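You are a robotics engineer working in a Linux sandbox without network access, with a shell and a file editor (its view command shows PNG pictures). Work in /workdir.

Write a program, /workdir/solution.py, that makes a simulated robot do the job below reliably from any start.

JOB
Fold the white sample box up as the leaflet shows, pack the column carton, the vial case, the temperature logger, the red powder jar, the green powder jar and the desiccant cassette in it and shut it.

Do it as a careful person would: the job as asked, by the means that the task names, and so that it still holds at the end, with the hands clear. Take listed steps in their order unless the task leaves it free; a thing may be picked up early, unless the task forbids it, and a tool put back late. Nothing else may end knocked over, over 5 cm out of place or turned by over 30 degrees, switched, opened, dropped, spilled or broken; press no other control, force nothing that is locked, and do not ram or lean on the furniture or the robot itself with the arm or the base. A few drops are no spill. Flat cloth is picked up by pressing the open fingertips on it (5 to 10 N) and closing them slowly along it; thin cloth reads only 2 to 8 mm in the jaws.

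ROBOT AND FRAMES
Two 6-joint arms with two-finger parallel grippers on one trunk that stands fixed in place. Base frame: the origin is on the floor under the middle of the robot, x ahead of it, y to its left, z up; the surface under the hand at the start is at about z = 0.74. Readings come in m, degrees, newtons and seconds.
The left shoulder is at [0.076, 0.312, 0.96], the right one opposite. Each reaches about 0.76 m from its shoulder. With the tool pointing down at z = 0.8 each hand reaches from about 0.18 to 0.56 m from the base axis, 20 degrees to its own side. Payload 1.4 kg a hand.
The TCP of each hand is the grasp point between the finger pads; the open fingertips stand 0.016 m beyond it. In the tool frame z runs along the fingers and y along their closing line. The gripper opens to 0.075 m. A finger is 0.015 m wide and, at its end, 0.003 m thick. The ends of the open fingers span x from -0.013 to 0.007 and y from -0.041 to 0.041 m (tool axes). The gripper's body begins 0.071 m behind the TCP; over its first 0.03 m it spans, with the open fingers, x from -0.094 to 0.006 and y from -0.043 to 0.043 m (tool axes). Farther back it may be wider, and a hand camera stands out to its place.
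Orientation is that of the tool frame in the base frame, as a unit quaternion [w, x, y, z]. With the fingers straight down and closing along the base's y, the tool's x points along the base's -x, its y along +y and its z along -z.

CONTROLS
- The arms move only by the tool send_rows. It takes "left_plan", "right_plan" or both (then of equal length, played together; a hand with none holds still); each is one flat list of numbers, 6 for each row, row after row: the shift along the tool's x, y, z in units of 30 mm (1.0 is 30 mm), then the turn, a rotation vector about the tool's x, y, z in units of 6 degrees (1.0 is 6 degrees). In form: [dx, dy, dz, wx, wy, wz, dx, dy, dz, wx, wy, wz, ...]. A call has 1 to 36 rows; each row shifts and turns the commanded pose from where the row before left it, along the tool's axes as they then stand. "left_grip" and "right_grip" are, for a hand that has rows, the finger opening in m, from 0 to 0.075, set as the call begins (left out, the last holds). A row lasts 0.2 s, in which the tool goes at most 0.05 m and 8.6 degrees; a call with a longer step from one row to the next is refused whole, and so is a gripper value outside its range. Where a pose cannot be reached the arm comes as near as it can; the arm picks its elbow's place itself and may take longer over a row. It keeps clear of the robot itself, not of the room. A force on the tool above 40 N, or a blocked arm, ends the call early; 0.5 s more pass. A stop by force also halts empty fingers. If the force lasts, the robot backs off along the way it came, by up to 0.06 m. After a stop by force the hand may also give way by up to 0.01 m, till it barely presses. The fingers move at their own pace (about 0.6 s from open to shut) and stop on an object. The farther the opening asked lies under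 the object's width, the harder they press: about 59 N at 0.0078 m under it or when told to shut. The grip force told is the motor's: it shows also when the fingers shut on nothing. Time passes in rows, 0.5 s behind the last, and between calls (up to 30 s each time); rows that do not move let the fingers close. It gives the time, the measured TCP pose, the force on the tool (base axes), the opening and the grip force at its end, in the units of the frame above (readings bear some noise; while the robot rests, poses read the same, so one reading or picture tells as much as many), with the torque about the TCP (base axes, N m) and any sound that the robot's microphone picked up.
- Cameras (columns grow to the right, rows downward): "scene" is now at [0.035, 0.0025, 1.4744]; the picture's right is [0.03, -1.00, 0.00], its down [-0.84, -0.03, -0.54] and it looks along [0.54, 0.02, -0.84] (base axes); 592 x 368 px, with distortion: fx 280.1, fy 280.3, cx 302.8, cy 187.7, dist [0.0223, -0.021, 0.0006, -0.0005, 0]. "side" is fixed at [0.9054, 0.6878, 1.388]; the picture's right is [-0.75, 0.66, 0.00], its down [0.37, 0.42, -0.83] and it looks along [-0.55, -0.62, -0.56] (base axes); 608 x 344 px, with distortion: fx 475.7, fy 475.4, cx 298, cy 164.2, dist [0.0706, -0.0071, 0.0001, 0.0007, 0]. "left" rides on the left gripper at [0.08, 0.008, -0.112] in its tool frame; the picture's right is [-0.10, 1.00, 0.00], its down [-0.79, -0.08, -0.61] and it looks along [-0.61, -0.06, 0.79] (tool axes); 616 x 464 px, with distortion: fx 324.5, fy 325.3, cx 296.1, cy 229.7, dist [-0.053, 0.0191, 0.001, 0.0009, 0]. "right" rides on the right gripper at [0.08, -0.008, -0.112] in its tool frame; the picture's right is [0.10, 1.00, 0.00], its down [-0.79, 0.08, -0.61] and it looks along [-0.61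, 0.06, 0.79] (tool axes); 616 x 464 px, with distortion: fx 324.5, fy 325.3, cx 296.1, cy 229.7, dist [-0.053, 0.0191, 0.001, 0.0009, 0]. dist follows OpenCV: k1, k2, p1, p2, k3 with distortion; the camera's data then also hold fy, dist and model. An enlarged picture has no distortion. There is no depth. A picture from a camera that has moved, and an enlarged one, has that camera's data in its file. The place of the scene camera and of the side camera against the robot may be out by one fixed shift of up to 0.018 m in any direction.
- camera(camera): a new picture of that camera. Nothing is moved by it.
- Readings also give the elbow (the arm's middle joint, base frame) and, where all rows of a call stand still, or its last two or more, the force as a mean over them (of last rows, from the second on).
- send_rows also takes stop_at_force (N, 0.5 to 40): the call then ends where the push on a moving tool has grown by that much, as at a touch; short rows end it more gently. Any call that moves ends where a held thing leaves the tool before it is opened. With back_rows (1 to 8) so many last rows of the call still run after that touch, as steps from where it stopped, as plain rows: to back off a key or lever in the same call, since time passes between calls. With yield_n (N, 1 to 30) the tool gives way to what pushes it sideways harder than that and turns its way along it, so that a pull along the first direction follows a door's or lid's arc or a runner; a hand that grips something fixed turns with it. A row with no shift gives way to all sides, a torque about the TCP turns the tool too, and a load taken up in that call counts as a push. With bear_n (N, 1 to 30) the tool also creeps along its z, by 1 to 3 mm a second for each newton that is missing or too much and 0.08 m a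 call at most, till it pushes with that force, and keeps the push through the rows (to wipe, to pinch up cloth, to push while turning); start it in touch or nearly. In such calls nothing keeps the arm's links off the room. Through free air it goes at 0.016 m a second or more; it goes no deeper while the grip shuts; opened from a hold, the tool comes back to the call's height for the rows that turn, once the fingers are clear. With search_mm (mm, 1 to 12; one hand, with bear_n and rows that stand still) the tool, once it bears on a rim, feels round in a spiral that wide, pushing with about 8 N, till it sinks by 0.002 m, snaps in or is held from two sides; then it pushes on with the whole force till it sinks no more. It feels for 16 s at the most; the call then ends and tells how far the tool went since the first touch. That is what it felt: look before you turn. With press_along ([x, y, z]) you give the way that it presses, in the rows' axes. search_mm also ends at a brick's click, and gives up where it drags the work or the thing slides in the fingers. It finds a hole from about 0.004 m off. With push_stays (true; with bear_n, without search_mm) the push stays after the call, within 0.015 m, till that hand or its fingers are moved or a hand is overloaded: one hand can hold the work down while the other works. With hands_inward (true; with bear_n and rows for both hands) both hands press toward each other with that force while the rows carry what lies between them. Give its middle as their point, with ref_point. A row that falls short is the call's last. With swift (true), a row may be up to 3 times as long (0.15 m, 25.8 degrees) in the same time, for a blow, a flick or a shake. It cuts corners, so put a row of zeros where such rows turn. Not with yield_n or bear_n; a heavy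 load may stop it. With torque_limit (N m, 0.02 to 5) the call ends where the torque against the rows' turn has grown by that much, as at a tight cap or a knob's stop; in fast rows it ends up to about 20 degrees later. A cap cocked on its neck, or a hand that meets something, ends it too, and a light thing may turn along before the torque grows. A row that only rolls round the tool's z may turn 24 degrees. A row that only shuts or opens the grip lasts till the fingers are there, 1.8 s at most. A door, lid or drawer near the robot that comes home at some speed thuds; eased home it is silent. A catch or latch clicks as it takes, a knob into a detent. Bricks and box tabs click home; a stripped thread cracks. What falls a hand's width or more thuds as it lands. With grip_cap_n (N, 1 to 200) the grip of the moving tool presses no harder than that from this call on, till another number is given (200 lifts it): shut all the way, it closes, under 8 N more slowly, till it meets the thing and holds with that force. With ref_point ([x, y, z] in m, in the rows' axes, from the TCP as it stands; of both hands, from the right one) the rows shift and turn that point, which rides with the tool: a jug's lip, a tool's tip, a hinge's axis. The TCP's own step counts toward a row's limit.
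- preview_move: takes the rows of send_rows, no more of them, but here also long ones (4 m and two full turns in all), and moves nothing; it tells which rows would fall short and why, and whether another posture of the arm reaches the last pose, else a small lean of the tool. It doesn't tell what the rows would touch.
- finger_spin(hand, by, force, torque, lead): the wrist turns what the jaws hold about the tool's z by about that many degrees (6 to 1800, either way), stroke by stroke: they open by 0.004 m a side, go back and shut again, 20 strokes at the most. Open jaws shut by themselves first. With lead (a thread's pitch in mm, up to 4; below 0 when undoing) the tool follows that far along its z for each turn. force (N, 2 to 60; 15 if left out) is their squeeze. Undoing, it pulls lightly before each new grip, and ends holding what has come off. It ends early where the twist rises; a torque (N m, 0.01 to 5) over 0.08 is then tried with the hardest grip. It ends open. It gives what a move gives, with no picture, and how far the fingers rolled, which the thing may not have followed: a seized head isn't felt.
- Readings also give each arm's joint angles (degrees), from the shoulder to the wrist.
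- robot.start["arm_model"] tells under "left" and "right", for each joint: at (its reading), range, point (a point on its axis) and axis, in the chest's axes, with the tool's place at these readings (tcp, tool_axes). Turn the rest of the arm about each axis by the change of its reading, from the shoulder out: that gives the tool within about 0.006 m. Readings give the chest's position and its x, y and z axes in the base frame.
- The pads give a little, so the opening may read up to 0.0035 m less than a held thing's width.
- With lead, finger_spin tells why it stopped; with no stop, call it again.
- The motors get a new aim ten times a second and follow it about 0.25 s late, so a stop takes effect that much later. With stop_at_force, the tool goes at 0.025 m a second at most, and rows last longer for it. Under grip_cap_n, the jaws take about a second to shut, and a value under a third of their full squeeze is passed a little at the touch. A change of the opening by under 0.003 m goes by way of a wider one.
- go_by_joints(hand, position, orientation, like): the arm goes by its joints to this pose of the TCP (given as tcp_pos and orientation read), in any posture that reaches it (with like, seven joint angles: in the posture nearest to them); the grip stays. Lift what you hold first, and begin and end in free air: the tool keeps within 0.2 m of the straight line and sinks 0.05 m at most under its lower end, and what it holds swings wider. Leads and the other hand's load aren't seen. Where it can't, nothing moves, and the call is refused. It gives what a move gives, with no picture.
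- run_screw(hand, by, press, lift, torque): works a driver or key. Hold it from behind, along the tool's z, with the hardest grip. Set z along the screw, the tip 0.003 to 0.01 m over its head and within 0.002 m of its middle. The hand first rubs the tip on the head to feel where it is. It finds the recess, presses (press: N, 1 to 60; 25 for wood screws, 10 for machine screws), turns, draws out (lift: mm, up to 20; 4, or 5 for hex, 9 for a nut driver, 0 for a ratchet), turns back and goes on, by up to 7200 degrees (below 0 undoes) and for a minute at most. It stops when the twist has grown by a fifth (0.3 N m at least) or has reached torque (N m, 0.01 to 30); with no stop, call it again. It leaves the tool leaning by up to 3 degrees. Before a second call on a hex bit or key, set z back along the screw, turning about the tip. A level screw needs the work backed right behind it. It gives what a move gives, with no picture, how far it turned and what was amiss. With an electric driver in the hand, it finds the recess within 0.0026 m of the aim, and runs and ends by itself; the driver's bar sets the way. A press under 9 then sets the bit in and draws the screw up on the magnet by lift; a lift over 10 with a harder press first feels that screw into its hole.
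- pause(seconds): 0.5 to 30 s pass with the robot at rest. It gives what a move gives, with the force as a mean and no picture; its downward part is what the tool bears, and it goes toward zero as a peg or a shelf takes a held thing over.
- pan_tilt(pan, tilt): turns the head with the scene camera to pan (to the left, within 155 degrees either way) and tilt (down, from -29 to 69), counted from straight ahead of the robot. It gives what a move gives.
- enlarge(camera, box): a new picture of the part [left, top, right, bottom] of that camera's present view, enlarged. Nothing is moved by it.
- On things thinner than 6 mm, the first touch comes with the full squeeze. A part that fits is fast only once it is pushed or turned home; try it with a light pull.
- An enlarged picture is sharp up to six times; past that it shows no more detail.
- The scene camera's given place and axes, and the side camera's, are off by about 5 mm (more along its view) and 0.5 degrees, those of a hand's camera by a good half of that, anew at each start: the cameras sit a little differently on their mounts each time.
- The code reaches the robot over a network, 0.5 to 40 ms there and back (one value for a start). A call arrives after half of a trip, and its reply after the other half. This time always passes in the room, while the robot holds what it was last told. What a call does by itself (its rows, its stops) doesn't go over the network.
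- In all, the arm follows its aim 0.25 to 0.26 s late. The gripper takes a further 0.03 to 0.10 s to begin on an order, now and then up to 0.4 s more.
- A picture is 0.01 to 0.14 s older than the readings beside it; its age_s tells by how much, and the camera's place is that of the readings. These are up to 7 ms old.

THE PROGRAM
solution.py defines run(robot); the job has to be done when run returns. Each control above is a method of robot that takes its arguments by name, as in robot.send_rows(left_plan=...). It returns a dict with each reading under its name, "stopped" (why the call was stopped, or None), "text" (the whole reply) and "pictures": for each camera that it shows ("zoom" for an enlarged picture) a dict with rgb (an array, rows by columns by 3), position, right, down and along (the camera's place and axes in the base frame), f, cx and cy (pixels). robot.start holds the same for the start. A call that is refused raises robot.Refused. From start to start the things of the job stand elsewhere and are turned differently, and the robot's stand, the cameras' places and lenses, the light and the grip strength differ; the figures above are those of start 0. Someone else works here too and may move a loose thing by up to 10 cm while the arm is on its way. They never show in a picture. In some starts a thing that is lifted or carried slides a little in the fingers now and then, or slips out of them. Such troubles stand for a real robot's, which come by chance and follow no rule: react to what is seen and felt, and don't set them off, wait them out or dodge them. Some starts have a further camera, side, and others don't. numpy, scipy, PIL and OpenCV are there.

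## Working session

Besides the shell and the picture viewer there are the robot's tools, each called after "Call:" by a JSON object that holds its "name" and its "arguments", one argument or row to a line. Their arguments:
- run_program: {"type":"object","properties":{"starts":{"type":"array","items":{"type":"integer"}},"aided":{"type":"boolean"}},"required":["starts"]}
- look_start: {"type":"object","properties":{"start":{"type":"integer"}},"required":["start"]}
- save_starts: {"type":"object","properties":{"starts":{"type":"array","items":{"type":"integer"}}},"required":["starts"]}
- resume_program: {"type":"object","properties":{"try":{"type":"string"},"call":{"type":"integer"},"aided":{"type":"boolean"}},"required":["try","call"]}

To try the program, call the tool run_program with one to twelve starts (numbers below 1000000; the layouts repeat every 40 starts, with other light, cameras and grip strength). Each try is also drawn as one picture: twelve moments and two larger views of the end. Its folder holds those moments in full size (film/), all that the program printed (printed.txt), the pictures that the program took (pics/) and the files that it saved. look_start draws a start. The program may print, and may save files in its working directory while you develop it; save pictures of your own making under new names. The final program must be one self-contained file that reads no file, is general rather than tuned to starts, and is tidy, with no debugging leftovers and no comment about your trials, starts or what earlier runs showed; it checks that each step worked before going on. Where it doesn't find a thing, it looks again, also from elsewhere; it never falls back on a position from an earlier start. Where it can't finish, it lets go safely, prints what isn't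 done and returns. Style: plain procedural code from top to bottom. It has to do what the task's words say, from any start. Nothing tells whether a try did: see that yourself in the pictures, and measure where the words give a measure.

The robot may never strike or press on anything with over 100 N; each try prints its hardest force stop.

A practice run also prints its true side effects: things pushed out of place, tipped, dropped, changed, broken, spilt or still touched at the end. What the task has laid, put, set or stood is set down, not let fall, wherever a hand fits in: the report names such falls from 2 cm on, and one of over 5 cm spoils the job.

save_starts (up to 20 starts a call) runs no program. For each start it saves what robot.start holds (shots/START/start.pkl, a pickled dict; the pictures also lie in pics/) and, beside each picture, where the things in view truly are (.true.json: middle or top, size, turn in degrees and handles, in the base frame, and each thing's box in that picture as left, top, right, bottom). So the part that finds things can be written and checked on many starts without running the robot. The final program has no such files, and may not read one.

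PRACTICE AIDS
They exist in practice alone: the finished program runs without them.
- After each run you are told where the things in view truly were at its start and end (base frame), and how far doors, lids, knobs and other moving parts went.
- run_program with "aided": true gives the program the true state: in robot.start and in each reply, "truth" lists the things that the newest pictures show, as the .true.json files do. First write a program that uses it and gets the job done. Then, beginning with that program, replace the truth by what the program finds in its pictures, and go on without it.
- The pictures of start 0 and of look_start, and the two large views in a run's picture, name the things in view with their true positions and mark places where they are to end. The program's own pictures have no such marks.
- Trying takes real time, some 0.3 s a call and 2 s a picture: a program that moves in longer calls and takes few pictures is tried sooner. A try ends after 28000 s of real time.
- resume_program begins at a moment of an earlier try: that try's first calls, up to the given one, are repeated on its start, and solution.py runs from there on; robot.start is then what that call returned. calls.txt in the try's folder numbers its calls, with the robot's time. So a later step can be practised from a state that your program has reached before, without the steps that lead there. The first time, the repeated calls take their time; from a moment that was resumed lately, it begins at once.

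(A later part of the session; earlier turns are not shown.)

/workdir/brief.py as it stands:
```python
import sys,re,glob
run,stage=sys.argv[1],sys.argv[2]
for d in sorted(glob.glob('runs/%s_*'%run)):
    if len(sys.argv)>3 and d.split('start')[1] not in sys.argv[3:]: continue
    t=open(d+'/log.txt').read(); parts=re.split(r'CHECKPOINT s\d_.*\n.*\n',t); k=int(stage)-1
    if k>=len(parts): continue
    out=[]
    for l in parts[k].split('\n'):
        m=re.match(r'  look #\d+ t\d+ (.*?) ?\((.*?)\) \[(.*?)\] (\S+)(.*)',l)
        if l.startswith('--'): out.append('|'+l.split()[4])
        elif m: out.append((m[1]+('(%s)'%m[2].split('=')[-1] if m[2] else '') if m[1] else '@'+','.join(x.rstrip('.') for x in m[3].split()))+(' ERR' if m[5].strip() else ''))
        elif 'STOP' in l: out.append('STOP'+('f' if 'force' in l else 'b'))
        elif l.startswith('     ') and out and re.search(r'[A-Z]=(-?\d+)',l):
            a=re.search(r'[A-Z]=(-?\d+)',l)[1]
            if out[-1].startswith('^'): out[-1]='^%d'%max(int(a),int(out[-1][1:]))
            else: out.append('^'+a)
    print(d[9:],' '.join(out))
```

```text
truly, at the start (base frame, m): white sample box middle [0.511, -0.155, 0.741], turned -172.0 degrees; column carton middle [0.575, 0.173, 0.754], turned -81.0 degrees; white sample box inside top [0.511, -0.157, 0.743], turned -172.0 degrees; vial case middle [0.501, 0.207, 0.754], turned -90.0 degrees; temperature logger middle [0.511, 0.114, 0.752], turned -4.0 degrees; red powder jar middle [0.428, 0.208, 0.754], turned -84.0 degrees; green powder jar middle [0.439, 0.108, 0.754], turned -84.0 degrees; desiccant cassette middle [0.376, 0.152, 0.753], turned -89.0 degrees; steel sample tray middle [0.475, 0.162, 0.746], turned -84.0 degrees; white sample box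 right front ear middle [0.37, -0.062, 0.741], turned to -0.0 degrees (shut 90.0, open 0.0); white sample box right side middle [0.386, -0.173, 0.741], turned to 0.0 degrees (shut 90.0, open 0.0); white sample box inner wall middle [0.487, 0.008, 0.741], turned to -0.0 degrees (shut 90.0, open 0.0); white sample box wall top middle [0.491, -0.018, 0.741], turned to -0.0 degrees (shut 90.0, open 0.0); white sample box front wall middle [0.495, -0.046, 0.741], turned to -0.0 degrees (shut 90.0, open 0.0); white sample box right back ear middle [0.402, -0.282, 0.741], turned to 0.0 degrees (shut 90.0, open 0.0); white sample box left front ear middle [0.619, -0.026, 0.741], turned to -0.0 degrees (shut 90.0, open 0.0)
truly, at the end (base frame, m): white sample box middle [0.382, -0.254, 0.742], turned 157.0 degrees; column carton middle [0.575, 0.173, 0.754], turned -81.0 degrees; white sample box inside top [0.381, -0.256, 0.743], turned 157.0 degrees; vial case middle [0.501, 0.207, 0.754], turned -90.0 degrees; temperature logger middle [0.511, 0.114, 0.752], turned -4.0 degrees; red powder jar middle [0.428, 0.208, 0.754], turned -84.0 degrees; green powder jar middle [0.439, 0.108, 0.754], turned -84.0 degrees; desiccant cassette middle [0.376, 0.152, 0.753], turned -89.0 degrees; white sample box right lid wing middle [0.189, -0.409, 0.742], turned to 0.0 degrees (shut 90.0, open 0.0); white sample box right back ear middle [0.273, -0.3, 0.772], turned to 85.3 degrees (shut 90.0, open 0.0); white sample box lid middle [0.296, -0.452, 0.741], turned to 0.0 degrees (shut 90.0, open 0.0); white sample box back wall middle [0.338, -0.356, 0.742], turned to -0.0 degrees (shut 90.0, open 0.0); white sample box lid flap middle [0.256, -0.545, 0.742], turned to 0.0 degrees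 (shut 90.0, open 0.0); white sample box right side middle [0.283, -0.211, 0.765], turned to 75.2 degrees (shut 90.0, open 0.0); white sample box left back ear middle [0.422, -0.365, 0.771], turned to 84.9 degrees (shut 90.0, open 0.0); white sample box left lid wing middle [0.401, -0.501, 0.742], turned to 0.2 degrees (shut 90.0, open 0.0)
truly, parts that move: white sample box right front ear turns from 90 (shut) to 0 (open) degrees: -0 at the start, -28.2 to 145.6 on the way, 84.6 at the end; white sample box right side turns from 90 (shut) to 0 (open) degrees: 0 at the start, 0 to 146.9 on the way, 75.2 at the end; white sample box inner wall turns from 90 (shut) to 0 (open) degrees: -0 at the start, -0.2 to 106.9 on the way, 51.8 at the end; white sample box wall top turns from 90 (shut) to 0 (open) degrees: -0 at the start, -0.1 to 23.3 on the way, 9.3 at the end; white sample box front wall turns from 90 (shut) to 0 (open) degrees: -0 at the start, -0.2 to 92.3 on the way, 51.3 at the end; white sample box right back ear turns from 90 (shut) to 0 (open) degrees: 0 at the start, -28.2 to 148.3 on the way, 85.3 at the end; white sample box left front ear turns from 90 (shut) to 0 (open) degrees: -0 at the start, -26.6 to 147.7 on the way, 85.8 at the end; white sample box right lid wing turns from 90 (shut) to 0 (open) degrees: 0 at the start, 0 to 0.1 on the way, 0 at the end

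start 5: the program ran to its end; ended at 1533 s after 723 calls; force stops 1, the hardest at 40 N; side effects: sample box is still touched; sample box flap is still touched; picture: runs/083_start5/film.png
truly, at the start (base frame, m): white sample box middle [0.461, -0.167, 0.741], turned -179.0 degrees; column carton middle [0.527, 0.152, 0.754], turned -87.0 degrees; white sample box inside top [0.461, -0.168, 0.743], turned -179.0 degrees; vial case middle [0.457, 0.194, 0.754], turned -96.0 degrees; temperature logger middle [0.457, 0.1, 0.752], turned -10.0 degrees; red powder jar middle [0.385, 0.202, 0.754], turned -90.0 degrees; green powder jar middle [0.385, 0.102, 0.754], turned -90.0 degrees; desiccant cassette middle [0.327, 0.152, 0.753], turned -95.0 degrees; white sample box right front ear middle [0.333, -0.056, 0.741], turned to -0.0 degrees (shut 90.0, open 0.0); white sample box right side middle [0.335, -0.169, 0.741], turned to 0.0 degrees (shut 90.0, open 0.0); white sample box front wall middle [0.459, -0.056, 0.741], turned to -0.0 degrees (shut 90.0, open 0.0); white sample box right back ear middle [0.337, -0.279, 0.741], turned to 0.0 degrees (shut 90.0, open 0.0); white sample box wall top middle [0.458, -0.029, 0.741], turned to -0.0 degrees (shut 90.0, open 0.0); white sample box inner wall middle [0.458, -0.002, 0.741], turned to -0.0 degrees (shut 90.0, open 0.0); folded teal scrub top middle [0.468, 0.636, 0.769], turned -89.0 degrees; folded teal scrub top middle [0.485, 0.641, 0.749], turned -91.0 degrees
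truly, at the end (base frame, m): white sample box middle [0.366, -0.12, 0.741], turned -175.0 degrees; column carton middle [0.527, 0.152, 0.754], turned -87.0 degrees; white sample box inside top [0.366, -0.121, 0.743], turned -175.0 degrees; vial case middle [0.457, 0.194, 0.754], turned -96.0 degrees; temperature logger middle [0.457, 0.1, 0.752], turned -10.0 degrees; red powder jar middle [0.385, 0.202, 0.754], turned -90.0 degrees; green powder jar middle [0.385, 0.102, 0.754], turned -90.0 degrees; desiccant cassette middle [0.327, 0.152, 0.753], turned -95.0 degrees; white sample box lid flap middle [0.389, -0.389, 0.857], turned to 72.9 degrees (shut 90.0, open 0.0); white sample box right side middle [0.259, -0.129, 0.765], turned to 75.8 degrees (shut 90.0, open 0.0); white sample box lid middle [0.383, -0.321, 0.8], turned to 2.6 degrees (shut 90.0, open 0.0); white sample box front wall middle [0.357, -0.018, 0.76], turned to 51.6 degrees (shut 90.0, open 0.0); white sample box right front ear middle [0.279, -0.041, 0.772], turned to 84.2 degrees (shut 90.0, open 0.0); white sample box right back ear middle [0.292, -0.212, 0.771], turned to 85.3 degrees (shut 90.0, open 0.0); white sample box inner wall middle [0.356, -0.012, 0.805], turned to 62.0 degrees (shut 90.0, open 0.0); white sample box back wall middle [0.375, -0.228, 0.752], turned to 25.2 degrees (shut 90.0, open 0.0)
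truly, parts that move: white sample box right front ear turns from 90 (shut) to 0 (open) degrees: -0 at the start, -37.5 to 145.6 on the way, 84.2 at the end; white sample box right side turns from 90 (shut) to 0 (open) degrees: 0 at the start, 0 to 149 on the way, 75.8 at the end; white sample box front wall turns from 90 (shut) to 0 (open) degrees: -0 at the start, -0.2 to 92.9 on the way, 51.6 at the end; white sample box right back ear turns from 90 (shut) to 0 (open) degrees: 0 at the start, -37.5 to 148.4 on the way, 85.3 at the end; white sample box wall top turns from 90 (shut) to 0 (open) degrees: -0 at the start, -0.1 to 17.8 on the way, 6.9 at the end; white sample box inner wall turns from 90 (shut) to 0 (open) degrees: -0 at the start, -0.1 to 110 on the way, 62 at the end; white sample box right lid wing turns from 90 (shut) to 0 (open) degrees: 0 at the start, 0 to 156.6 on the way, 91.4 at the end; white sample box lid turns from 90 (shut) to 0 (open) degrees: 0 at the start, -0.2 to 13.7 on the way, 2.6 at the end

start 6: the program ran to its end; ended at 1580 s after 727 calls; force stops 3, the hardest at 40 N; side effects: none; picture: runs/083_start6/film.png
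truly, at the start (base frame, m): white sample box middle [0.487, -0.218, 0.741], turned -175.0 degrees; column carton middle [0.581, 0.099, 0.754], turned -86.0 degrees; white sample box inside top [0.487, -0.219, 0.743], turned -175.0 degrees; vial case middle [0.51, 0.14, 0.754], turned -95.0 degrees; temperature logger middle [0.512, 0.046, 0.752], turned -9.0 degrees; red powder jar middle [0.438, 0.147, 0.754], turned -89.0 degrees; green powder jar middle [0.44, 0.047, 0.754], turned -89.0 degrees; desiccant cassette middle [0.381, 0.096, 0.753], turned -94.0 degrees; white sample box right front ear middle [0.351, -0.118, 0.741], turned to -0.0 degrees (shut 90.0, open 0.0); white sample box right side middle [0.362, -0.229, 0.741], turned to 0.0 degrees (shut 90.0, open 0.0); white sample box inner wall middle [0.471, -0.053, 0.741], turned to -0.0 degrees (shut 90.0, open 0.0); white sample box wall top middle [0.474, -0.08, 0.741], turned to -0.0 degrees (shut 90.0, open 0.0); white sample box front wall middle [0.476, -0.107, 0.741], turned to -0.0 degrees (shut 90.0, open 0.0); steel sample tray middle [0.481, 0.098, 0.746], turned -89.0 degrees; white sample box right back ear middle [0.372, -0.339, 0.741], turned to 0.0 degrees (shut 90.0, open 0.0); white sample box left front ear middle [0.601, -0.094, 0.741], turned to -0.0 degrees (shut 90.0, open 0.0)
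truly, at the end (base frame, m): white sample box middle [0.385, -0.141, 0.741], turned 178.0 degrees; column carton middle [0.581, 0.099, 0.754], turned -86.0 degrees; white sample box inside top [0.385, -0.143, 0.743], turned 178.0 degrees; vial case middle [0.51, 0.14, 0.754], turned -95.0 degrees; temperature logger middle [0.512, 0.046, 0.752], turned -9.0 degrees; red powder jar middle [0.438, 0.147, 0.754], turned -89.0 degrees; green powder jar middle [0.44, 0.047, 0.754], turned -89.0 degrees; desiccant cassette middle [0.381, 0.096, 0.753], turned -94.0 degrees; white sample box right lid wing middle [0.283, -0.358, 0.76], turned to 92.2 degrees (shut 90.0, open 0.0); white sample box lid flap middle [0.377, -0.443, 0.761], turned to 76.6 degrees (shut 90.0, open 0.0); white sample box lid middle [0.38, -0.357, 0.741], turned to -0.0 degrees (shut 90.0, open 0.0); white sample box right back ear middle [0.302, -0.225, 0.771], turned to 85.0 degrees (shut 90.0, open 0.0); white sample box left lid wing middle [0.476, -0.363, 0.76], turned to 92.4 degrees (shut 90.0, open 0.0); white sample box back wall middle [0.382, -0.252, 0.741], turned to -0.0 degrees (shut 90.0, open 0.0); white sample box left back ear middle [0.463, -0.229, 0.77], turned to 84.5 degrees (shut 90.0, open 0.0); folded teal scrub top middle [0.518, 0.586, 0.769], turned -89.0 degrees
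truly, parts that move: white sample box right front ear turns from 90 (shut) to 0 (open) degrees: -0 at the start, -28.4 to 146.9 on the way, 85.3 at the end; white sample box right side turns from 90 (shut) to 0 (open) degrees: 0 at the start, 0 to 146.9 on the way, 76.3 at the end; white sample box inner wall turns from 90 (shut) to 0 (open) degrees: -0 at the start, -0.3 to 103 on the way, 52 at the end; white sample box wall top turns from 90 (shut) to 0 (open) degrees: -0 at the start, -0.1 to 24.8 on the way, 11.5 at the end; white sample box front wall turns from 90 (shut) to 0 (open) degrees: -0 at the start, -0.2 to 92.3 on the way, 52.2 at the end; white sample box right back ear turns from 90 (shut) to 0 (open) degrees: 0 at the start, -28.4 to 148.3 on the way, 85 at the end; white sample box left front ear turns from 90 (shut) to 0 (open) degrees: -0 at the start, -31.9 to 148 on the way, 85.8 at the end; white sample box right lid wing turns from 90 (shut) to 0 (open) degrees: 0 at the start, 0 to 157.9 on the way, 92.2 at the end

start 8: the program ran to its end; ended at 1561 s after 742 calls; force stops 3, the hardest at 40 N; side effects: sample box is still touched; picture: runs/083_start8/film.png
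truly, at the start (base frame, m): white sample box middle [0.464, -0.075, 0.741], turned -159.0 degrees; column carton middle [0.524, 0.259, 0.754], turned -82.0 degrees; white sample box inside top [0.465, -0.076, 0.743], turned -159.0 degrees; vial case middle [0.451, 0.294, 0.754], turned -91.0 degrees; temperature logger middle [0.459, 0.201, 0.752], turned -5.0 degrees; red powder jar middle [0.378, 0.296, 0.754], turned -85.0 degrees; green powder jar middle [0.387, 0.196, 0.754], turned -85.0 degrees; desiccant cassette middle [0.325, 0.241, 0.753], turned -90.0 degrees; white sample box right front ear middle [0.307, -0.015, 0.741], turned to -0.0 degrees (shut 90.0, open 0.0); white sample box right side middle [0.347, -0.12, 0.741], turned to 0.0 degrees (shut 90.0, open 0.0); steel sample tray middle [0.425, 0.25, 0.746], turned -85.0 degrees; white sample box front wall middle [0.424, 0.029, 0.741], turned to -0.0 degrees (shut 90.0, open 0.0); white sample box wall top middle [0.414, 0.054, 0.741], turned to -0.0 degrees (shut 90.0, open 0.0); white sample box inner wall middle [0.405, 0.079, 0.741], turned to -0.0 degrees (shut 90.0, open 0.0); white sample box right back ear middle [0.387, -0.223, 0.741], turned to 0.0 degrees (shut 90.0, open 0.0); white sample box back wall middle [0.505, -0.178, 0.741], turned to -0.0 degrees (shut 90.0, open 0.0)
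truly, at the end (base frame, m): white sample box middle [0.357, -0.121, 0.741], turned 179.0 degrees; column carton middle [0.524, 0.259, 0.754], turned -82.0 degrees; white sample box inside top [0.357, -0.123, 0.743], turned 179.0 degrees; vial case middle [0.451, 0.294, 0.754], turned -91.0 degrees; temperature logger middle [0.459, 0.201, 0.752], turned -5.0 degrees; red powder jar middle [0.378, 0.296, 0.754], turned -85.0 degrees; green powder jar middle [0.387, 0.196, 0.754], turned -85.0 degrees; desiccant cassette middle [0.325, 0.241, 0.753], turned -90.0 degrees; white sample box lid flap middle [0.353, -0.355, 0.902], turned to 73.1 degrees (shut 90.0, open 0.0); white sample box lid middle [0.354, -0.303, 0.829], turned to 0.2 degrees (shut 90.0, open 0.0); white sample box right side middle [0.25, -0.12, 0.765], turned to 75.3 degrees (shut 90.0, open 0.0); white sample box front wall middle [0.359, -0.02, 0.761], turned to 52.8 degrees (shut 90.0, open 0.0); white sample box right front ear middle [0.279, -0.034, 0.772], turned to 83.6 degrees (shut 90.0, open 0.0); white sample box right back ear middle [0.274, -0.205, 0.771], turned to 85.9 degrees (shut 90.0, open 0.0); white sample box back wall middle [0.356, -0.226, 0.758], turned to 42.5 degrees (shut 90.0, open 0.0); white sample box inner wall middle [0.359, -0.015, 0.806], turned to 59.7 degrees (shut 90.0, open 0.0)
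truly, parts that move: white sample box right front ear turns from 90 (shut) to 0 (open) degrees: -0 at the start, -15.9 to 144.8 on the way, 83.6 at the end; white sample box right side turns from 90 (shut) to 0 (open) degrees: 0 at the start, 0 to 143.5 on the way, 75.3 at the end; white sample box front wall turns from 90 (shut) to 0 (open) degrees: -0 at the start, -0.2 to 94.3 on the way, 52.8 at the end; white sample box wall top turns from 90 (shut) to 0 (open) degrees: -0 at the start, -0.1 to 23.1 on the way, 9.7 at the end; white sample box inner wall turns from 90 (shut) to 0 (open) degrees: -0 at the start, -0.1 to 106.1 on the way, 59.7 at the end; white sample box right back ear turns from 90 (shut) to 0 (open) degrees: 0 at the start, -16.2 to 147.3 on the way, 85.9 at the end; white sample box back wall turns from 90 (shut) to 0 (open) degrees: -0 at the start, -0.3 to 94.2 on the way, 42.5 at the end; white sample box right lid wing turns from 90 (shut) to 0 (open) degrees: 0 at the start, 0 to 159.2 on the way, 93 at the end

start 9: the program ran to its end; ended at 1554 s after 741 calls; force stops 2, the hardest at 40 N; side effects: none; picture: runs/083_start9/film.png
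truly, at the start (base frame, m): white sample box middle [0.343, -0.204, 0.741], turned -178.0 degrees; column carton middle [0.458, 0.114, 0.754], turned -82.0 degrees; white sample box inside top [0.343, -0.206, 0.743], turned -178.0 degrees; vial case middle [0.384, 0.151, 0.754], turned -91.0 degrees; temperature logger middle [0.392, 0.057, 0.752], turned -5.0 degrees; red powder jar middle [0.312, 0.153, 0.754], turned -85.0 degrees; green powder jar middle [0.32, 0.053, 0.754], turned -85.0 degrees; desiccant cassette middle [0.258, 0.098, 0.753], turned -90.0 degrees; steel sample tray middle [0.358, 0.106, 0.746], turned -85.0 degrees; white sample box front wall middle [0.338, -0.093, 0.741], turned to -0.0 degrees (shut 90.0, open 0.0); white sample box wall top middle [0.337, -0.066, 0.741], turned to -0.0 degrees (shut 90.0, open 0.0); white sample box inner wall middle [0.336, -0.039, 0.741], turned to -0.0 degrees (shut 90.0, open 0.0); white sample box right front ear middle [0.213, -0.097, 0.741], turned to -0.0 degrees (shut 90.0, open 0.0); white sample box right side middle [0.217, -0.209, 0.741], turned to 0.0 degrees (shut 90.0, open 0.0); white sample box left front ear middle [0.464, -0.086, 0.741], turned to -0.0 degrees (shut 90.0, open 0.0); white sample box left side middle [0.468, -0.199, 0.741], turned to 0.0 degrees (shut 90.0, open 0.0)
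truly, at the end (base frame, m): white sample box middle [0.342, -0.149, 0.741], turned 179.0 degrees; column carton middle [0.458, 0.116, 0.754], turned -83.0 degrees; white sample box inside top [0.342, -0.151, 0.743], turned 179.0 degrees; vial case middle [0.385, 0.152, 0.754], turned -92.0 degrees; temperature logger middle [0.391, 0.059, 0.752], turned -6.0 degrees; red powder jar middle [0.312, 0.155, 0.754], turned -86.0 degrees; green powder jar middle [0.32, 0.055, 0.754], turned -86.0 degrees; desiccant cassette middle [0.258, 0.101, 0.753], turned -91.0 degrees; white sample box lid flap middle [0.34, -0.383, 0.902], turned to 73.5 degrees (shut 90.0, open 0.0); white sample box right lid wing middle [0.245, -0.32, 0.845], turned to 93.7 degrees (shut 90.0, open 0.0); white sample box lid middle [0.341, -0.332, 0.829], turned to 0.2 degrees (shut 90.0, open 0.0); white sample box left lid wing middle [0.437, -0.322, 0.845], turned to 92.8 degrees (shut 90.0, open 0.0); folded teal scrub top middle [0.368, 0.586, 0.769], turned -89.0 degrees; white sample box right back ear middle [0.26, -0.233, 0.771], turned to 86.8 degrees (shut 90.0, open 0.0); white sample box back wall middle [0.341, -0.254, 0.758], turned to 42.4 degrees (shut 90.0, open 0.0); folded teal scrub top middle [0.385, 0.591, 0.749], turned -91.0 degrees
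truly, parts that move: white sample box front wall turns from 90 (shut) to 0 (open) degrees: -0 at the start, -0.2 to 92.1 on the way, 51.7 at the end; white sample box wall top turns from 90 (shut) to 0 (open) degrees: -0 at the start, -0.2 to 21.9 on the way, 9 at the end; white sample box inner wall turns from 90 (shut) to 0 (open) degrees: -0 at the start, -0.3 to 103.5 on the way, 58.1 at the end; white sample box right front ear turns from 90 (shut) to 0 (open) degrees: -0 at the start, -41.6 to 145.6 on the way, 84.3 at the end; white sample box right side turns from 90 (shut) to 0 (open) degrees: 0 at the start, 0 to 150 on the way, 75.4 at the end; white sample box left front ear turns from 90 (shut) to 0 (open) degrees: -0 at the start, -18.9 to 145.6 on the way, 84.3 at the end; white sample box left side turns from 90 (shut) to 0 (open) degrees: 0 at the start, 0 to 142.6 on the way, 75.3 at the end; white sample box lid turns from 90 (shut) to 0 (open) degrees: 0 at the start, -0.8 to 13.4 on the way, 0.2 at the end

start 11: the program ran to its end; ended at 1490 s after 696 calls; force stops 1, the hardest at 40 N; side effects: none; picture: runs/083_start11/film.png
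truly, at the start (base frame, m): white sample box middle [0.356, -0.125, 0.741], turned -169.0 degrees; column carton middle [0.427, 0.193, 0.754], turned -94.0 degrees; white sample box inside top [0.357, -0.127, 0.743], turned -169.0 degrees; vial case middle [0.363, 0.244, 0.754], turned -103.0 degrees; temperature logger middle [0.351, 0.151, 0.752], turned -17.0 degrees; red powder jar middle [0.292, 0.261, 0.754], turned -97.0 degrees; green powder jar middle [0.28, 0.162, 0.754], turned -97.0 degrees; desiccant cassette middle [0.228, 0.218, 0.753], turned -102.0 degrees; steel sample tray middle [0.328, 0.206, 0.746], turned -97.0 degrees; white sample box front wall middle [0.335, -0.017, 0.741], turned to -0.0 degrees (shut 90.0, open 0.0); white sample box wall top middle [0.33, 0.01, 0.741], turned to -0.0 degrees (shut 90.0, open 0.0); white sample box right front ear middle [0.212, -0.039, 0.741], turned to -0.0 degrees (shut 90.0, open 0.0); white sample box inner wall middle [0.325, 0.037, 0.741], turned to -0.0 degrees (shut 90.0, open 0.0); white sample box right side middle [0.233, -0.149, 0.741], turned to 0.0 degrees (shut 90.0, open 0.0); white sample box left front ear middle [0.458, 0.009, 0.741], turned to -0.0 degrees (shut 90.0, open 0.0); white sample box left side middle [0.48, -0.102, 0.741], turned to 0.0 degrees (shut 90.0, open 0.0)
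truly, at the end (base frame, m): white sample box middle [0.323, -0.258, 0.741], turned 161.0 degrees; column carton middle [0.444, -0.095, 0.75], turned -96.0 degrees; white sample box inside top [0.322, -0.259, 0.743], turned 161.0 degrees; vial case middle [0.363, 0.244, 0.754], turned -103.0 degrees; temperature logger middle [0.351, 0.151, 0.752], turned -17.0 degrees; red powder jar middle [0.292, 0.261, 0.754], turned -97.0 degrees; green powder jar middle [0.28, 0.162, 0.754], turned -97.0 degrees; desiccant cassette middle [0.228, 0.218, 0.753], turned -102.0 degrees; white sample box lid flap middle [0.245, -0.478, 0.901], turned to 75.9 degrees (shut 90.0, open 0.0); white sample box left lid wing middle [0.355, -0.452, 0.845], turned to 96.2 degrees (shut 90.0, open 0.0); white sample box lid middle [0.262, -0.43, 0.829], turned to -0.4 degrees (shut 90.0, open 0.0); white sample box right lid wing middle [0.175, -0.388, 0.845], turned to 94.3 degrees (shut 90.0, open 0.0); white sample box left back ear middle [0.366, -0.363, 0.767], turned to 86.0 degrees (shut 90.0, open 0.0); white sample box back wall middle [0.288, -0.356, 0.758], turned to 42.7 degrees (shut 90.0, open 0.0); white sample box right back ear middle [0.222, -0.312, 0.767], turned to 86.4 degrees (shut 90.0, open 0.0); white sample box left side middle [0.42, -0.292, 0.766], turned to 85.8 degrees (shut 90.0, open 0.0)
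truly, parts that move: white sample box front wall turns from 90 (shut) to 0 (open) degrees: -0 at the start, -0.2 to 92.3 on the way, 42.2 at the end; white sample box wall top turns from 90 (shut) to 0 (open) degrees: -0 at the start, -0.1 to 15.1 on the way, 3.9 at the end; white sample box right front ear turns from 90 (shut) to 0 (open) degrees: -0 at the start, -27.9 to 146.3 on the way, 81.9 at the end; white sample box inner wall turns from 90 (shut) to 0 (open) degrees: -0 at the start, -0.2 to 116.3 on the way, 65.8 at the end; white sample box right side turns from 90 (shut) to 0 (open) degrees: 0 at the start, 0 to 146.7 on the way, 76 at the end; white sample box left front ear turns from 90 (shut) to 0 (open) degrees: -0 at the start, -47.1 to 145.3 on the way, 82 at the end; white sample box left side turns from 90 (shut) to 0 (open) degrees: 0 at the start, 0 to 151.3 on the way, 85.8 at the end; white sample box right lid wing turns from 90 (shut) to 0 (open) degrees: 0 at the start, 0 to 160.8 on the way, 94.3 at the end

start 12: the program ran to its end; ended at 1554 s after 745 calls; force stops 1, the hardest at 40 N; side effects: none; picture: runs/083_start12/film.png
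truly, at the start (base frame, m): white sample box middle [0.387, -0.058, 0.741], turned 147.0 degrees; column carton middle [0.48, 0.268, 0.754], turned -84.0 degrees; white sample box inside top [0.386, -0.06, 0.743], turned 147.0 degrees; vial case middle [0.408, 0.306, 0.754], turned -93.0 degrees; temperature logger middle [0.413, 0.212, 0.752], turned -7.0 degrees; red powder jar middle [0.336, 0.31, 0.754], turned -87.0 degrees; green powder jar middle [0.341, 0.21, 0.754], turned -87.0 degrees; desiccant cassette middle [0.281, 0.257, 0.753], turned -92.0 degrees; white sample box right side middle [0.282, 0.01, 0.741], turned to 0.0 degrees (shut 90.0, open 0.0); white sample box right back ear middle [0.222, -0.082, 0.741], turned to 0.0 degrees (shut 90.0, open 0.0); steel sample tray middle [0.381, 0.262, 0.746], turned -87.0 degrees; white sample box back wall middle [0.326, -0.151, 0.741], turned to -0.0 degrees (shut 90.0, open 0.0); white sample box right front ear middle [0.343, 0.105, 0.741], turned to -0.0 degrees (shut 90.0, open 0.0); white sample box right lid wing middle [0.17, -0.179, 0.741], turned to 0.0 degrees (shut 90.0, open 0.0); white sample box front wall middle [0.447, 0.035, 0.741], turned to -0.0 degrees (shut 90.0, open 0.0); white sample box lid middle [0.269, -0.239, 0.741], turned to -0.0 degrees (shut 90.0, open 0.0)
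truly, at the end (base frame, m): white sample box middle [0.345, -0.131, 0.741], turned -177.0 degrees; column carton middle [0.426, -0.125, 0.753], turned -90.0 degrees; white sample box inside top [0.345, -0.133, 0.743], turned -177.0 degrees; vial case middle [0.408, 0.307, 0.754], turned -93.0 degrees; temperature logger middle [0.413, 0.213, 0.752], turned -7.0 degrees; red powder jar middle [0.336, 0.311, 0.754], turned -87.0 degrees; green powder jar middle [0.341, 0.211, 0.754], turned -87.0 degrees; desiccant cassette middle [0.281, 0.257, 0.753], turned -92.0 degrees; white sample box lid flap middle [0.356, -0.374, 0.893], turned to 73.6 degrees (shut 90.0, open 0.0); white sample box right lid wing middle [0.258, -0.313, 0.84], turned to 94.7 degrees (shut 90.0, open 0.0); white sample box lid middle [0.354, -0.318, 0.823], turned to -0.6 degrees (shut 90.0, open 0.0); white sample box left lid wing middle [0.449, -0.304, 0.84], turned to 95.3 degrees (shut 90.0, open 0.0); white sample box right back ear middle [0.269, -0.22, 0.771], turned to 85.4 degrees (shut 90.0, open 0.0); white sample box back wall middle [0.35, -0.236, 0.757], turned to 39.6 degrees (shut 90.0, open 0.0); steel sample tray middle [0.38, 0.263, 0.746], turned -87.0 degrees; white sample box left back ear middle [0.433, -0.212, 0.773], turned to 86.1 degrees (shut 90.0, open 0.0)
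truly, parts that move: white sample box right side turns from 90 (shut) to 0 (open) degrees: 0 at the start, 0 to 146.8 on the way, 78 at the end; white sample box right back ear turns from 90 (shut) to 0 (open) degrees: 0 at the start, -27.9 to 147 on the way, 85.4 at the end; white sample box back wall turns from 90 (shut) to 0 (open) degrees: -0 at the start, -0.5 to 93.8 on the way, 39.6 at the end; white sample box right front ear turns from 90 (shut) to 0 (open) degrees: -0 at the start, -27.9 to 147.8 on the way, 85.3 at the end; white sample box right lid wing turns from 90 (shut) to 0 (open) degrees: 0 at the start, 0 to 161.3 on the way, 94.7 at the end; white sample box front wall turns from 90 (shut) to 0 (open) degrees: -0 at the start, -0.2 to 91.6 on the way, 51.9 at the end; white sample box lid turns from 90 (shut) to 0 (open) degrees: -0 at the start, -0.8 to 13.9 on the way, -0.6 at the end; white sample box left lid wing turns from 90 (shut) to 0 (open) degrees: 0 at the start, 0 to 161.5 on the way, 95.3 at the end

start 15: the program ran to its end; ended at 1548 s after 726 calls; force stops 5, the hardest at 40 N; side effects: none; picture: runs/083_start15/film.png
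truly, at the start (base frame, m): white sample box middle [0.47, -0.282, 0.741], turned -163.0 degrees; column carton middle [0.583, 0.062, 0.754], turned -87.0 degrees; white sample box inside top [0.471, -0.283, 0.743], turned -163.0 degrees; vial case middle [0.513, 0.104, 0.754], turned -96.0 degrees; temperature logger middle [0.513, 0.01, 0.752], turned -10.0 degrees; red powder jar middle [0.441, 0.112, 0.754], turned -90.0 degrees; green powder jar middle [0.441, 0.012, 0.754], turned -90.0 degrees; desiccant cassette middle [0.383, 0.061, 0.753], turned -95.0 degrees; white sample box right front ear middle [0.317, -0.212, 0.741], turned to -0.0 degrees (shut 90.0, open 0.0); white sample box inner wall middle [0.421, -0.124, 0.741], turned to -0.0 degrees (shut 90.0, open 0.0); white sample box wall top middle [0.429, -0.15, 0.741], turned to -0.0 degrees (shut 90.0, open 0.0); white sample box front wall middle [0.437, -0.176, 0.741], turned to -0.0 degrees (shut 90.0, open 0.0); folded teal scrub top middle [0.519, 0.536, 0.769], turned -89.0 degrees; folded teal scrub top middle [0.536, 0.541, 0.749], turned -91.0 degrees; white sample box right side middle [0.35, -0.319, 0.741], turned to 0.0 degrees (shut 90.0, open 0.0); white sample box left front ear middle [0.557, -0.137, 0.741], turned to -0.0 degrees (shut 90.0, open 0.0)
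truly, at the end (base frame, m): white sample box middle [0.391, -0.202, 0.741], turned 180.0 degrees; column carton middle [0.583, 0.062, 0.754], turned -87.0 degrees; white sample box inside top [0.391, -0.204, 0.743], turned 180.0 degrees; vial case middle [0.513, 0.104, 0.754], turned -96.0 degrees; temperature logger middle [0.513, 0.01, 0.752], turned -10.0 degrees; red powder jar middle [0.441, 0.112, 0.754], turned -90.0 degrees; green powder jar middle [0.441, 0.012, 0.754], turned -90.0 degrees; desiccant cassette middle [0.383, 0.061, 0.753], turned -95.0 degrees; white sample box right lid wing middle [0.294, -0.421, 0.76], turned to 93.6 degrees (shut 90.0, open 0.0); white sample box lid flap middle [0.389, -0.505, 0.761], turned to 74.7 degrees (shut 90.0, open 0.0); white sample box right back ear middle [0.308, -0.287, 0.772], turned to 85.2 degrees (shut 90.0, open 0.0); white sample box lid middle [0.39, -0.418, 0.741], turned to -0.0 degrees (shut 90.0, open 0.0); white sample box left lid wing middle [0.486, -0.422, 0.76], turned to 92.2 degrees (shut 90.0, open 0.0); white sample box back wall middle [0.39, -0.313, 0.741], turned to -0.0 degrees (shut 90.0, open 0.0); white sample box left back ear middle [0.471, -0.288, 0.771], turned to 84.9 degrees (shut 90.0, open 0.0); folded teal scrub top middle [0.519, 0.536, 0.769], turned -89.0 degrees
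truly, parts that move: white sample box right front ear turns from 90 (shut) to 0 (open) degrees: -0 at the start, -17.9 to 145.3 on the way, 84.4 at the end; white sample box inner wall turns from 90 (shut) to 0 (open) degrees: -0 at the start, -0 to 112 on the way, 63.1 at the end; white sample box wall top turns from 90 (shut) to 0 (open) degrees: -0 at the start, -0.1 to 20.5 on the way, 8.1 at the end; white sample box front wall turns from 90 (shut) to 0 (open) degrees: -0 at the start, -0.3 to 92.3 on the way, 46.1 at the end; white sample box right side turns from 90 (shut) to 0 (open) degrees: 0 at the start, 0 to 144.3 on the way, 74.4 at the end; white sample box left front ear turns from 90 (shut) to 0 (open) degrees: -0 at the start, -24.1 to 147 on the way, 85.4 at the end; white sample box right back ear turns from 90 (shut) to 0 (open) degrees: 0 at the start, -18.2 to 148.4 on the way, 85.2 at the end; white sample box right lid wing turns from 90 (shut) to 0 (open) degrees: 0 at the start, 0 to 159.6 on the way, 93.6 at the end

start 17: the program ran to its end; ended at 1523 s after 716 calls; force stops 1, the hardest at 40 N; side effects: none; picture: runs/083_start17/film.png
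truly, at the start (base frame, m): white sample box middle [0.433, -0.177, 0.741], turned 175.0 degrees; column carton middle [0.537, 0.143, 0.754], turned -93.0 degrees; white sample box inside top [0.433, -0.178, 0.743], turned 175.0 degrees; vial case middle [0.471, 0.191, 0.754], turned -102.0 degrees; temperature logger middle [0.462, 0.098, 0.752], turned -16.0 degrees; red powder jar middle [0.4, 0.206, 0.754], turned -96.0 degrees; green powder jar middle [0.39, 0.107, 0.754], turned -96.0 degrees; desiccant cassette middle [0.338, 0.162, 0.753], turned -101.0 degrees; steel sample tray middle [0.437, 0.152, 0.746], turned -96.0 degrees; white sample box right front ear middle [0.317, -0.054, 0.741], turned to -0.0 degrees (shut 90.0, open 0.0); white sample box right side middle [0.307, -0.166, 0.741], turned to 0.0 degrees (shut 90.0, open 0.0); white sample box inner wall middle [0.446, -0.012, 0.741], turned to -0.0 degrees (shut 90.0, open 0.0); white sample box wall top middle [0.444, -0.039, 0.741], turned to -0.0 degrees (shut 90.0, open 0.0); white sample box front wall middle [0.442, -0.066, 0.741], turned to -0.0 degrees (shut 90.0, open 0.0); white sample box right back ear middle [0.299, -0.276, 0.741], turned to 0.0 degrees (shut 90.0, open 0.0); white sample box back wall middle [0.424, -0.287, 0.741], turned to -0.0 degrees (shut 90.0, open 0.0)
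truly, at the end (base frame, m): white sample box middle [0.371, -0.127, 0.741], turned -177.0 degrees; column carton middle [0.447, -0.125, 0.753], turned -91.0 degrees; white sample box inside top [0.371, -0.128, 0.743], turned -177.0 degrees; vial case middle [0.471, 0.191, 0.754], turned -102.0 degrees; temperature logger middle [0.462, 0.098, 0.752], turned -16.0 degrees; red powder jar middle [0.4, 0.206, 0.754], turned -96.0 degrees; green powder jar middle [0.39, 0.107, 0.754], turned -96.0 degrees; desiccant cassette middle [0.338, 0.162, 0.753], turned -101.0 degrees; white sample box lid flap middle [0.384, -0.367, 0.896], turned to 72.2 degrees (shut 90.0, open 0.0); white sample box right lid wing middle [0.285, -0.308, 0.841], turned to 93.2 degrees (shut 90.0, open 0.0); white sample box lid middle [0.381, -0.312, 0.825], turned to -0.5 degrees (shut 90.0, open 0.0); white sample box left lid wing middle [0.477, -0.297, 0.841], turned to 91.3 degrees (shut 90.0, open 0.0); white sample box right back ear middle [0.296, -0.216, 0.77], turned to 86.2 degrees (shut 90.0, open 0.0); white sample box back wall middle [0.377, -0.231, 0.757], turned to 40.5 degrees (shut 90.0, open 0.0); folded teal scrub top middle [0.468, 0.636, 0.769], turned -89.0 degrees; white sample box left back ear middle [0.457, -0.207, 0.771], turned to 86.1 degrees (shut 90.0, open 0.0)
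truly, parts that move: white sample box right front ear turns from 90 (shut) to 0 (open) degrees: -0 at the start, -37.3 to 145.7 on the way, 84.2 at the end; white sample box right side turns from 90 (shut) to 0 (open) degrees: 0 at the start, 0 to 149 on the way, 78.6 at the end; white sample box inner wall turns from 90 (shut) to 0 (open) degrees: -0 at the start, -0.3 to 113.5 on the way, 64.3 at the end; white sample box wall top turns from 90 (shut) to 0 (open) degrees: -0 at the start, -0.1 to 14.9 on the way, 3.4 at the end; white sample box front wall turns from 90 (shut) to 0 (open) degrees: -0 at the start, -0.2 to 93.2 on the way, 51.9 at the end; white sample box right back ear turns from 90 (shut) to 0 (open) degrees: 0 at the start, -37.3 to 148.1 on the way, 86.2 at the end; white sample box back wall turns from 90 (shut) to 0 (open) degrees: -0 at the start, -0.6 to 93.8 on the way, 40.5 at the end; white sample box right lid wing turns from 90 (shut) to 0 (open) degrees: 0 at the start, 0 to 159.2 on the way, 93.2 at the end
```

```bash
cd /workdir; python3 brief.py 083 2 | cut -c1-330; sed -n '/CHECKPOINT front/,$p' runs/083_start17/log.txt | cut -c1-150 | head -42
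```

```text
start0 @389,-194,-7 @364,-197,-6 @358,-197,-6 |1 ^0 nS=32 nFE=-2 nBE=8 ERR nS=77 nFE=-0 nBE=0 ERR @390,-232,-2 ERR @443,-54,-4 ERR
start1 |1 ^43 nS=18 nFE=2 nBE=0(0) |1 ^67 nS=34 nFE=0 nBE=-2(0) |1 ^130 nS=76 nFE=-0 nBE=0(0) |1 ^146 nS=85 nFE=-11 nBE=-10(-10) |-1 ^45 fS=15 fFE=4 fBE=2(0) |-1 ^72 fS=28 fFE=8 fBE=6(0) |-1 ^126 fS=71 fFE=-0 fBE=-0(0) |-1 ^143 fS=84 fFE=-6 fBE=-5(-5)
start11 @366,-138,10 |-1 ^40 nS=16 nFE=2 nBE=1(0) |-1 ^63 nS=32 nFE=0 nBE=1(0) |-1 ^130 nS=73 nFE=0 nBE=0(0) |-1 ^147 nS=85 nFE=-11 nBE=-10(-10) |-1 ^22 fS=11 fFE=4 fBE=2 |-1 ^52 fS=24 fFE=5 fBE=2 |-1 ^98 fS=60 fFE=0 fBE=2 |-1 ^138 fS=81 fFE=0 fBE=0 |-1 ^130 STOPf ^110 fS=82 fFE=-4 fBE=-1 |-1 ^151 fS=88 fFE=-20 fBE=-18
start12 |1 ^44 nS=18 nFE=2 nBE=-2 |1 ^70 nS=36 nFE=1 nBE=0 |1 ^131 nS=72 nFE=-1 nBE=-1 |1 ^147 nS=84 nFE=-12 nBE=-10 |-1 ^37 fS=12 fFE=2 fBE=-2(0) |-1 ^57 fS=26 fFE=4 fBE=-6(0) |-1 ^120 fS=70 fFE=-0 fBE=-0(0) |-1 ^141 fS=82 fFE=4 fBE=2(1) |-1 ^144 fS=85 fFE=-6 fBE=-6(-6)
start15 @451,-264,18 |1 ^21 nS=15 nFE=-1 nBE=0(0) @425,-277,18 |1 ^52 nS=26 nFE=-1 nBE=0(0) |1 ^120 nS=67 nFE=-0 nBE=0(0) |1 ^70 STOPf ^68 nS=66 nFE=-1 nBE=0(0) |-1 ^71 STOPf ^68 nS=67 nFE=0 nBE=0(0) |1 ^70 STOPf ^68 nS=67 nFE=0 nBE=0(0) |-1 ^144 nS=83 nFE=-3 nBE=-3(-3) |-1 ^24 fS=8 fFE=3 fBE=2 |-1 ^46 fS=19 fFE=2 fBE=1 |-1 ^53 
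start17 |1 ^38 nS=16 nFE=1 nBE=0(0) |1 ^57 nS=29 nFE=0 nBE=-1(0) |1 ^122 nS=69 nFE=-1 nBE=-1(0) |1 ^143 nS=83 nFE=-5 nBE=-5(-5) |1 ^149 nS=87 nFE=-15 nBE=-14(-15) |-1 ^24 STOPf ^18 fS=18 fFE=0 fBE=1 |-1 ^59 fS=39 fFE=6 fBE=-1 |-1 ^122 fS=72 fFE=-2 fBE=-2(0) |-1 ^143 fS=84 fFE=-7 fBE=-6(-6)
start3 @413,-271,2 |1 ^20 nS=13 nFE=-2 nBE=0(0) |1 ^50 nS=24 nFE=-2 nBE=0(0) @390,-297,3 |1 ^64 nS=32 nFE=-0 nBE=0(0) |1 ^120 nS=66 nFE=-4 nBE=0(0) @370,-258,-24 |1 ^142 nS=82 nFE=-1 nBE=0(0) |1 ^150 nS=87 nFE=-16 nBE=-14(-15) |-1 ^37 fS=16 fFE=1 fBE=2(0) |-1 ^41 STOPf ^24 fS=16 fFE=6 fBE=5(0) |-1 ^55 fS=41 fFE=-10 fBE=-5(0) |-1
start4 @451,-168,9 |1 ^42 nS=18 nFE=1 nBE=1(0) @393,-234,9 |1 ^60 nS=32 nFE=-2 nBE=-0(0) |1 ^121 nS=67 nFE=0 nBE=0(0) |1 ^137 nS=80 nFE=-1 nBE=-1(-0) @376,-281,9 |1 ^147 nS=86 nFE=-11 nBE=-10(-10) |-1 ^24 fS=9 fFE=1 fBE=2(0) |-1 ^34 STOPf ^14 fS=15 fFE=3 fBE=0(0) |-1 ^42 fS=29 fFE=0 fBE=-1(0) |-1 ^109 fS=58 fFE=0 fBE=1(0) |-1 ^1
start5 @418,-210,2 @411,-220,1 |1 ^37 nS=14 nFE=-1 nBE=-0(0) @390,-243,2 |1 ^58 nS=30 nFE=0 nBE=0(0) |1 ^124 nS=69 nFE=0 nBE=0(0) |1 ^142 nS=82 nFE=0 nBE=1(1) |1 ^149 nS=87 nFE=-16 nBE=-15(-15) |-1 ^23 STOPf ^17 fS=12 fFE=4 fBE=4(0) |-1 ^56 fS=26 fFE=3 fBE=2(0) |-1 ^96 fS=54 fFE=-1 fBE=-2(0) |-1 ^121 fS=70 fFE=0 fBE=1(0) |-1 ^14
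start6 @461,-283,4 @458,-319,3 |1 ^37 nS=14 nFE=-2 nBE=1(0) @416,-294,4 |1 ^54 nS=27 nFE=-2 nBE=0(0) |1 ^122 nS=68 nFE=0 nBE=0(0) |1 ^139 nS=80 nFE=0 nBE=0(0) |1 ^147 nS=86 nFE=-11 nBE=-10(-11) |-1 ^6 fS=6 fFE=0 fBE=-0 |-1 ^44 fS=14 fFE=0 fBE=4 |-1 ^46 STOPf ^27 fS=32 fFE=-4 fBE=-2(0) |-1 ^69 fS=36 fFE=2 fBE=-0(0) |-1 ^123 fS=69
start8 @404,-170,22 |1 ^39 nS=16 nFE=-3 nBE=-1(0) |1 ^56 nS=28 nFE=-3 nBE=0(0) |1 ^124 nS=69 nFE=-4 nBE=-3(0) |1 ^73 STOPf ^70 nS=68 nFE=-0 nBE=1(0) |-1 ^74 STOPf ^70 nS=69 nFE=-4 nBE=0(0) |1 ^144 nS=83 nFE=-0 nBE=-0(-1) |-1 ^38 fS=9 fFE=4 fBE=3 |-1 ^56 fS=34 fFE=-6 fBE=-3 |-1 ^101 fS=57 fFE=-2 fBE=-2 |-1 ^136 fS=79 fFE=-1 fBE=-
start9 @375,-199,2 |1 ^21 nS=14 nFE=0 nBE=1(0) |1 ^55 nS=26 nFE=1 nBE=0(0) |1 ^123 nS=70 nFE=0 nBE=-0(0) |1 ^143 nS=83 nFE=-5 nBE=-4(-4) |1 ^150 nS=87 nFE=-18 nBE=-16(-17) |-1 ^23 STOPf ^14 fS=12 fFE=3 fBE=2 |-1 ^49 fS=21 fFE=3 fBE=1 |-1 ^50 STOPf ^31 fS=27 fFE=1 fBE=2 |-1 ^122 fS=70 fFE=0 fBE=-1 |-1 ^143 fS=84 fFE=-5 fBE=-5(-5)
CHECKPOINT front284 t 615.4
     roll d30 o55 r15 f23 g0 F=71 b-0
     roll d32 o54 r33 f29 g0 F=86 b-0
#292 stand d31.8 o54.0 r32.5 g0 F=86 T=3 I=63 nS=84 fS=81 nFE=89 fFE=89 [-0. -0. -0.]
  look #293 t635  () [ 400. -228.    1.] 0.55 
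#293 glance 53.6 d30.7 o54.0 r32.5 g0 F=86 T=3 I=63 nS=84 fS=81 nFE=89 fFE=89 [-1.  1.  0.]
#293 upright d30.7 o54.0 r32.5 g0 F=86 T=3 I=63 nS=84 fS=81 nFE=89 fFE=89 [-1.  1.  0.]
#298 goal 57,61 at 60,59 roll27 F [ 0. -1. -4.] o46 g0 F=86 T=7 I=88 nS=84 fS=81 nFE=89 fFE=89 [-1.  1.  0.]
#299 goal 57,53 at 60,52 roll28 F [-0. -0. -7.] o46 g2 F=86 T=8 I=98 nS=84 fS=81 nFE=89 fFE=89 [-1. -0.  0.]
#300 goal 60,43 at 60,49 roll29 F [-0.  3. -8.] o46 g3 F=88 T=8 I=101 nS=84 fS=82 nFE=89 fFE=90 [-1. -0.  0.]
  #301 STOP row 6 (left hand): the arm was blocked (hand on something o of 6
#301 goal 65,36 at 50,54 roll33 F [0. 0. 0.] o46 g2 F=78 T=8 I=100 nS=84 fS=82 nFE=88 fFE=87 [ 2. -7.  0.]
  peek #301 hem
  look #309 t661 F=48 T=28 I=42 () [ 402. -244.    1.] 0.44 
  make room -14 [ 392. -200.    0.] 11
  shifted wall
  look #318 t684  () [ 392. -202.   -0.] 0.42 
CHECKPOINT front318 t 683.5
  #324 STOP row 8 (right hand): the held thing left the tool; the comma of 8
     stop d33 o58 r16 f1 g0 F=56 b-13
#324 stand d32.7 o57.8 r15.8 g0 F=56 T=4 I=60 nS=83 fS=79 nFE=85 fFE=86 [ -1. -13.  -1.]
  look #329 t705 F=48 T=28 I=36 () [ 392. -222.   -1.] 0.43 
CHECKPOINT front329 t 705.0
     roll d36 o58 r15 f22 g0 F=76 b0
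     roll d37 o56 r34 f26 g0 F=91 b0
#337 stand d37.1 o55.8 r33.6 g0 F=91 T=4 I=64 nS=83 fS=77 nFE=97 fFE=94 [-0.  0. -1.]
  look #338 t725  () [ 392. -222.   -1.] 0.53 
#338 glance 59.2 d37.1 o55.8 r33.6 g0 F=91 T=4 I=64 nS=83 fS=77 nFE=97 fFE=94 [-0.  0. -1.]
#339 upright d37.0 o57.4 r34.4 g0 F=90 T=4 I=64 nS=83 fS=77 nFE=90 fFE=90 [-0.  0. -1.]
#344 goal 57,61 at 62,63 roll27 F [ 1. -3. -5.] o46 g0 F=90 T=4 I=76 nS=83 fS=77 nFE=90 fFE=91 [-0.  0. -1.]
#345 goal 57,53 at 61,58 roll27 F [ 0. -2. -9.] o46 g1 F=91 T=5 I=85 nS=83 fS=78 nFE=91 fFE=91 [ 0.  0. -1.]
#346 goal 60,43 at 61,56 roll29 F [  0.  -1. -13.] o46 g2 F=91 T=6 I=89 nS=83 fS=78 nFE=92 fFE=91 [ 0.  0. -1.]
#347 goal 65,36 at 63,52 roll30 F [  1.   1. -14.] o46 g3 F=91 T=7 I=95 nS=83 fS=80 nFE=91 fFE=91 [0. 0. 0.]
  peek #347 hem
  look #354 t753 F=52 T=4 I=65 () [ 393. -228.   -1.] 0.43 
CHECKPOINT front354 t 753.0
     roll d38 o74 r16 f26 g10 F=75 b0
  #361 STOP row 9 (right hand): the held thing left the tool; the comma of 10
     stop d28 o62 r33 f1 g1 F=56 b-10
#361 stand d28.3 o62.4 r33.3 g1 F=56 T=4 I=61 nS=82 fS=78 nFE=85 fFE=86 [ -2. -10.  -1.]
  look #366 t780 F=52 T=2 I=62 (I=63) [ 392. -253.   -2.] 0.43 
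  make room -17 [ 392. -200.    0.] 11
```

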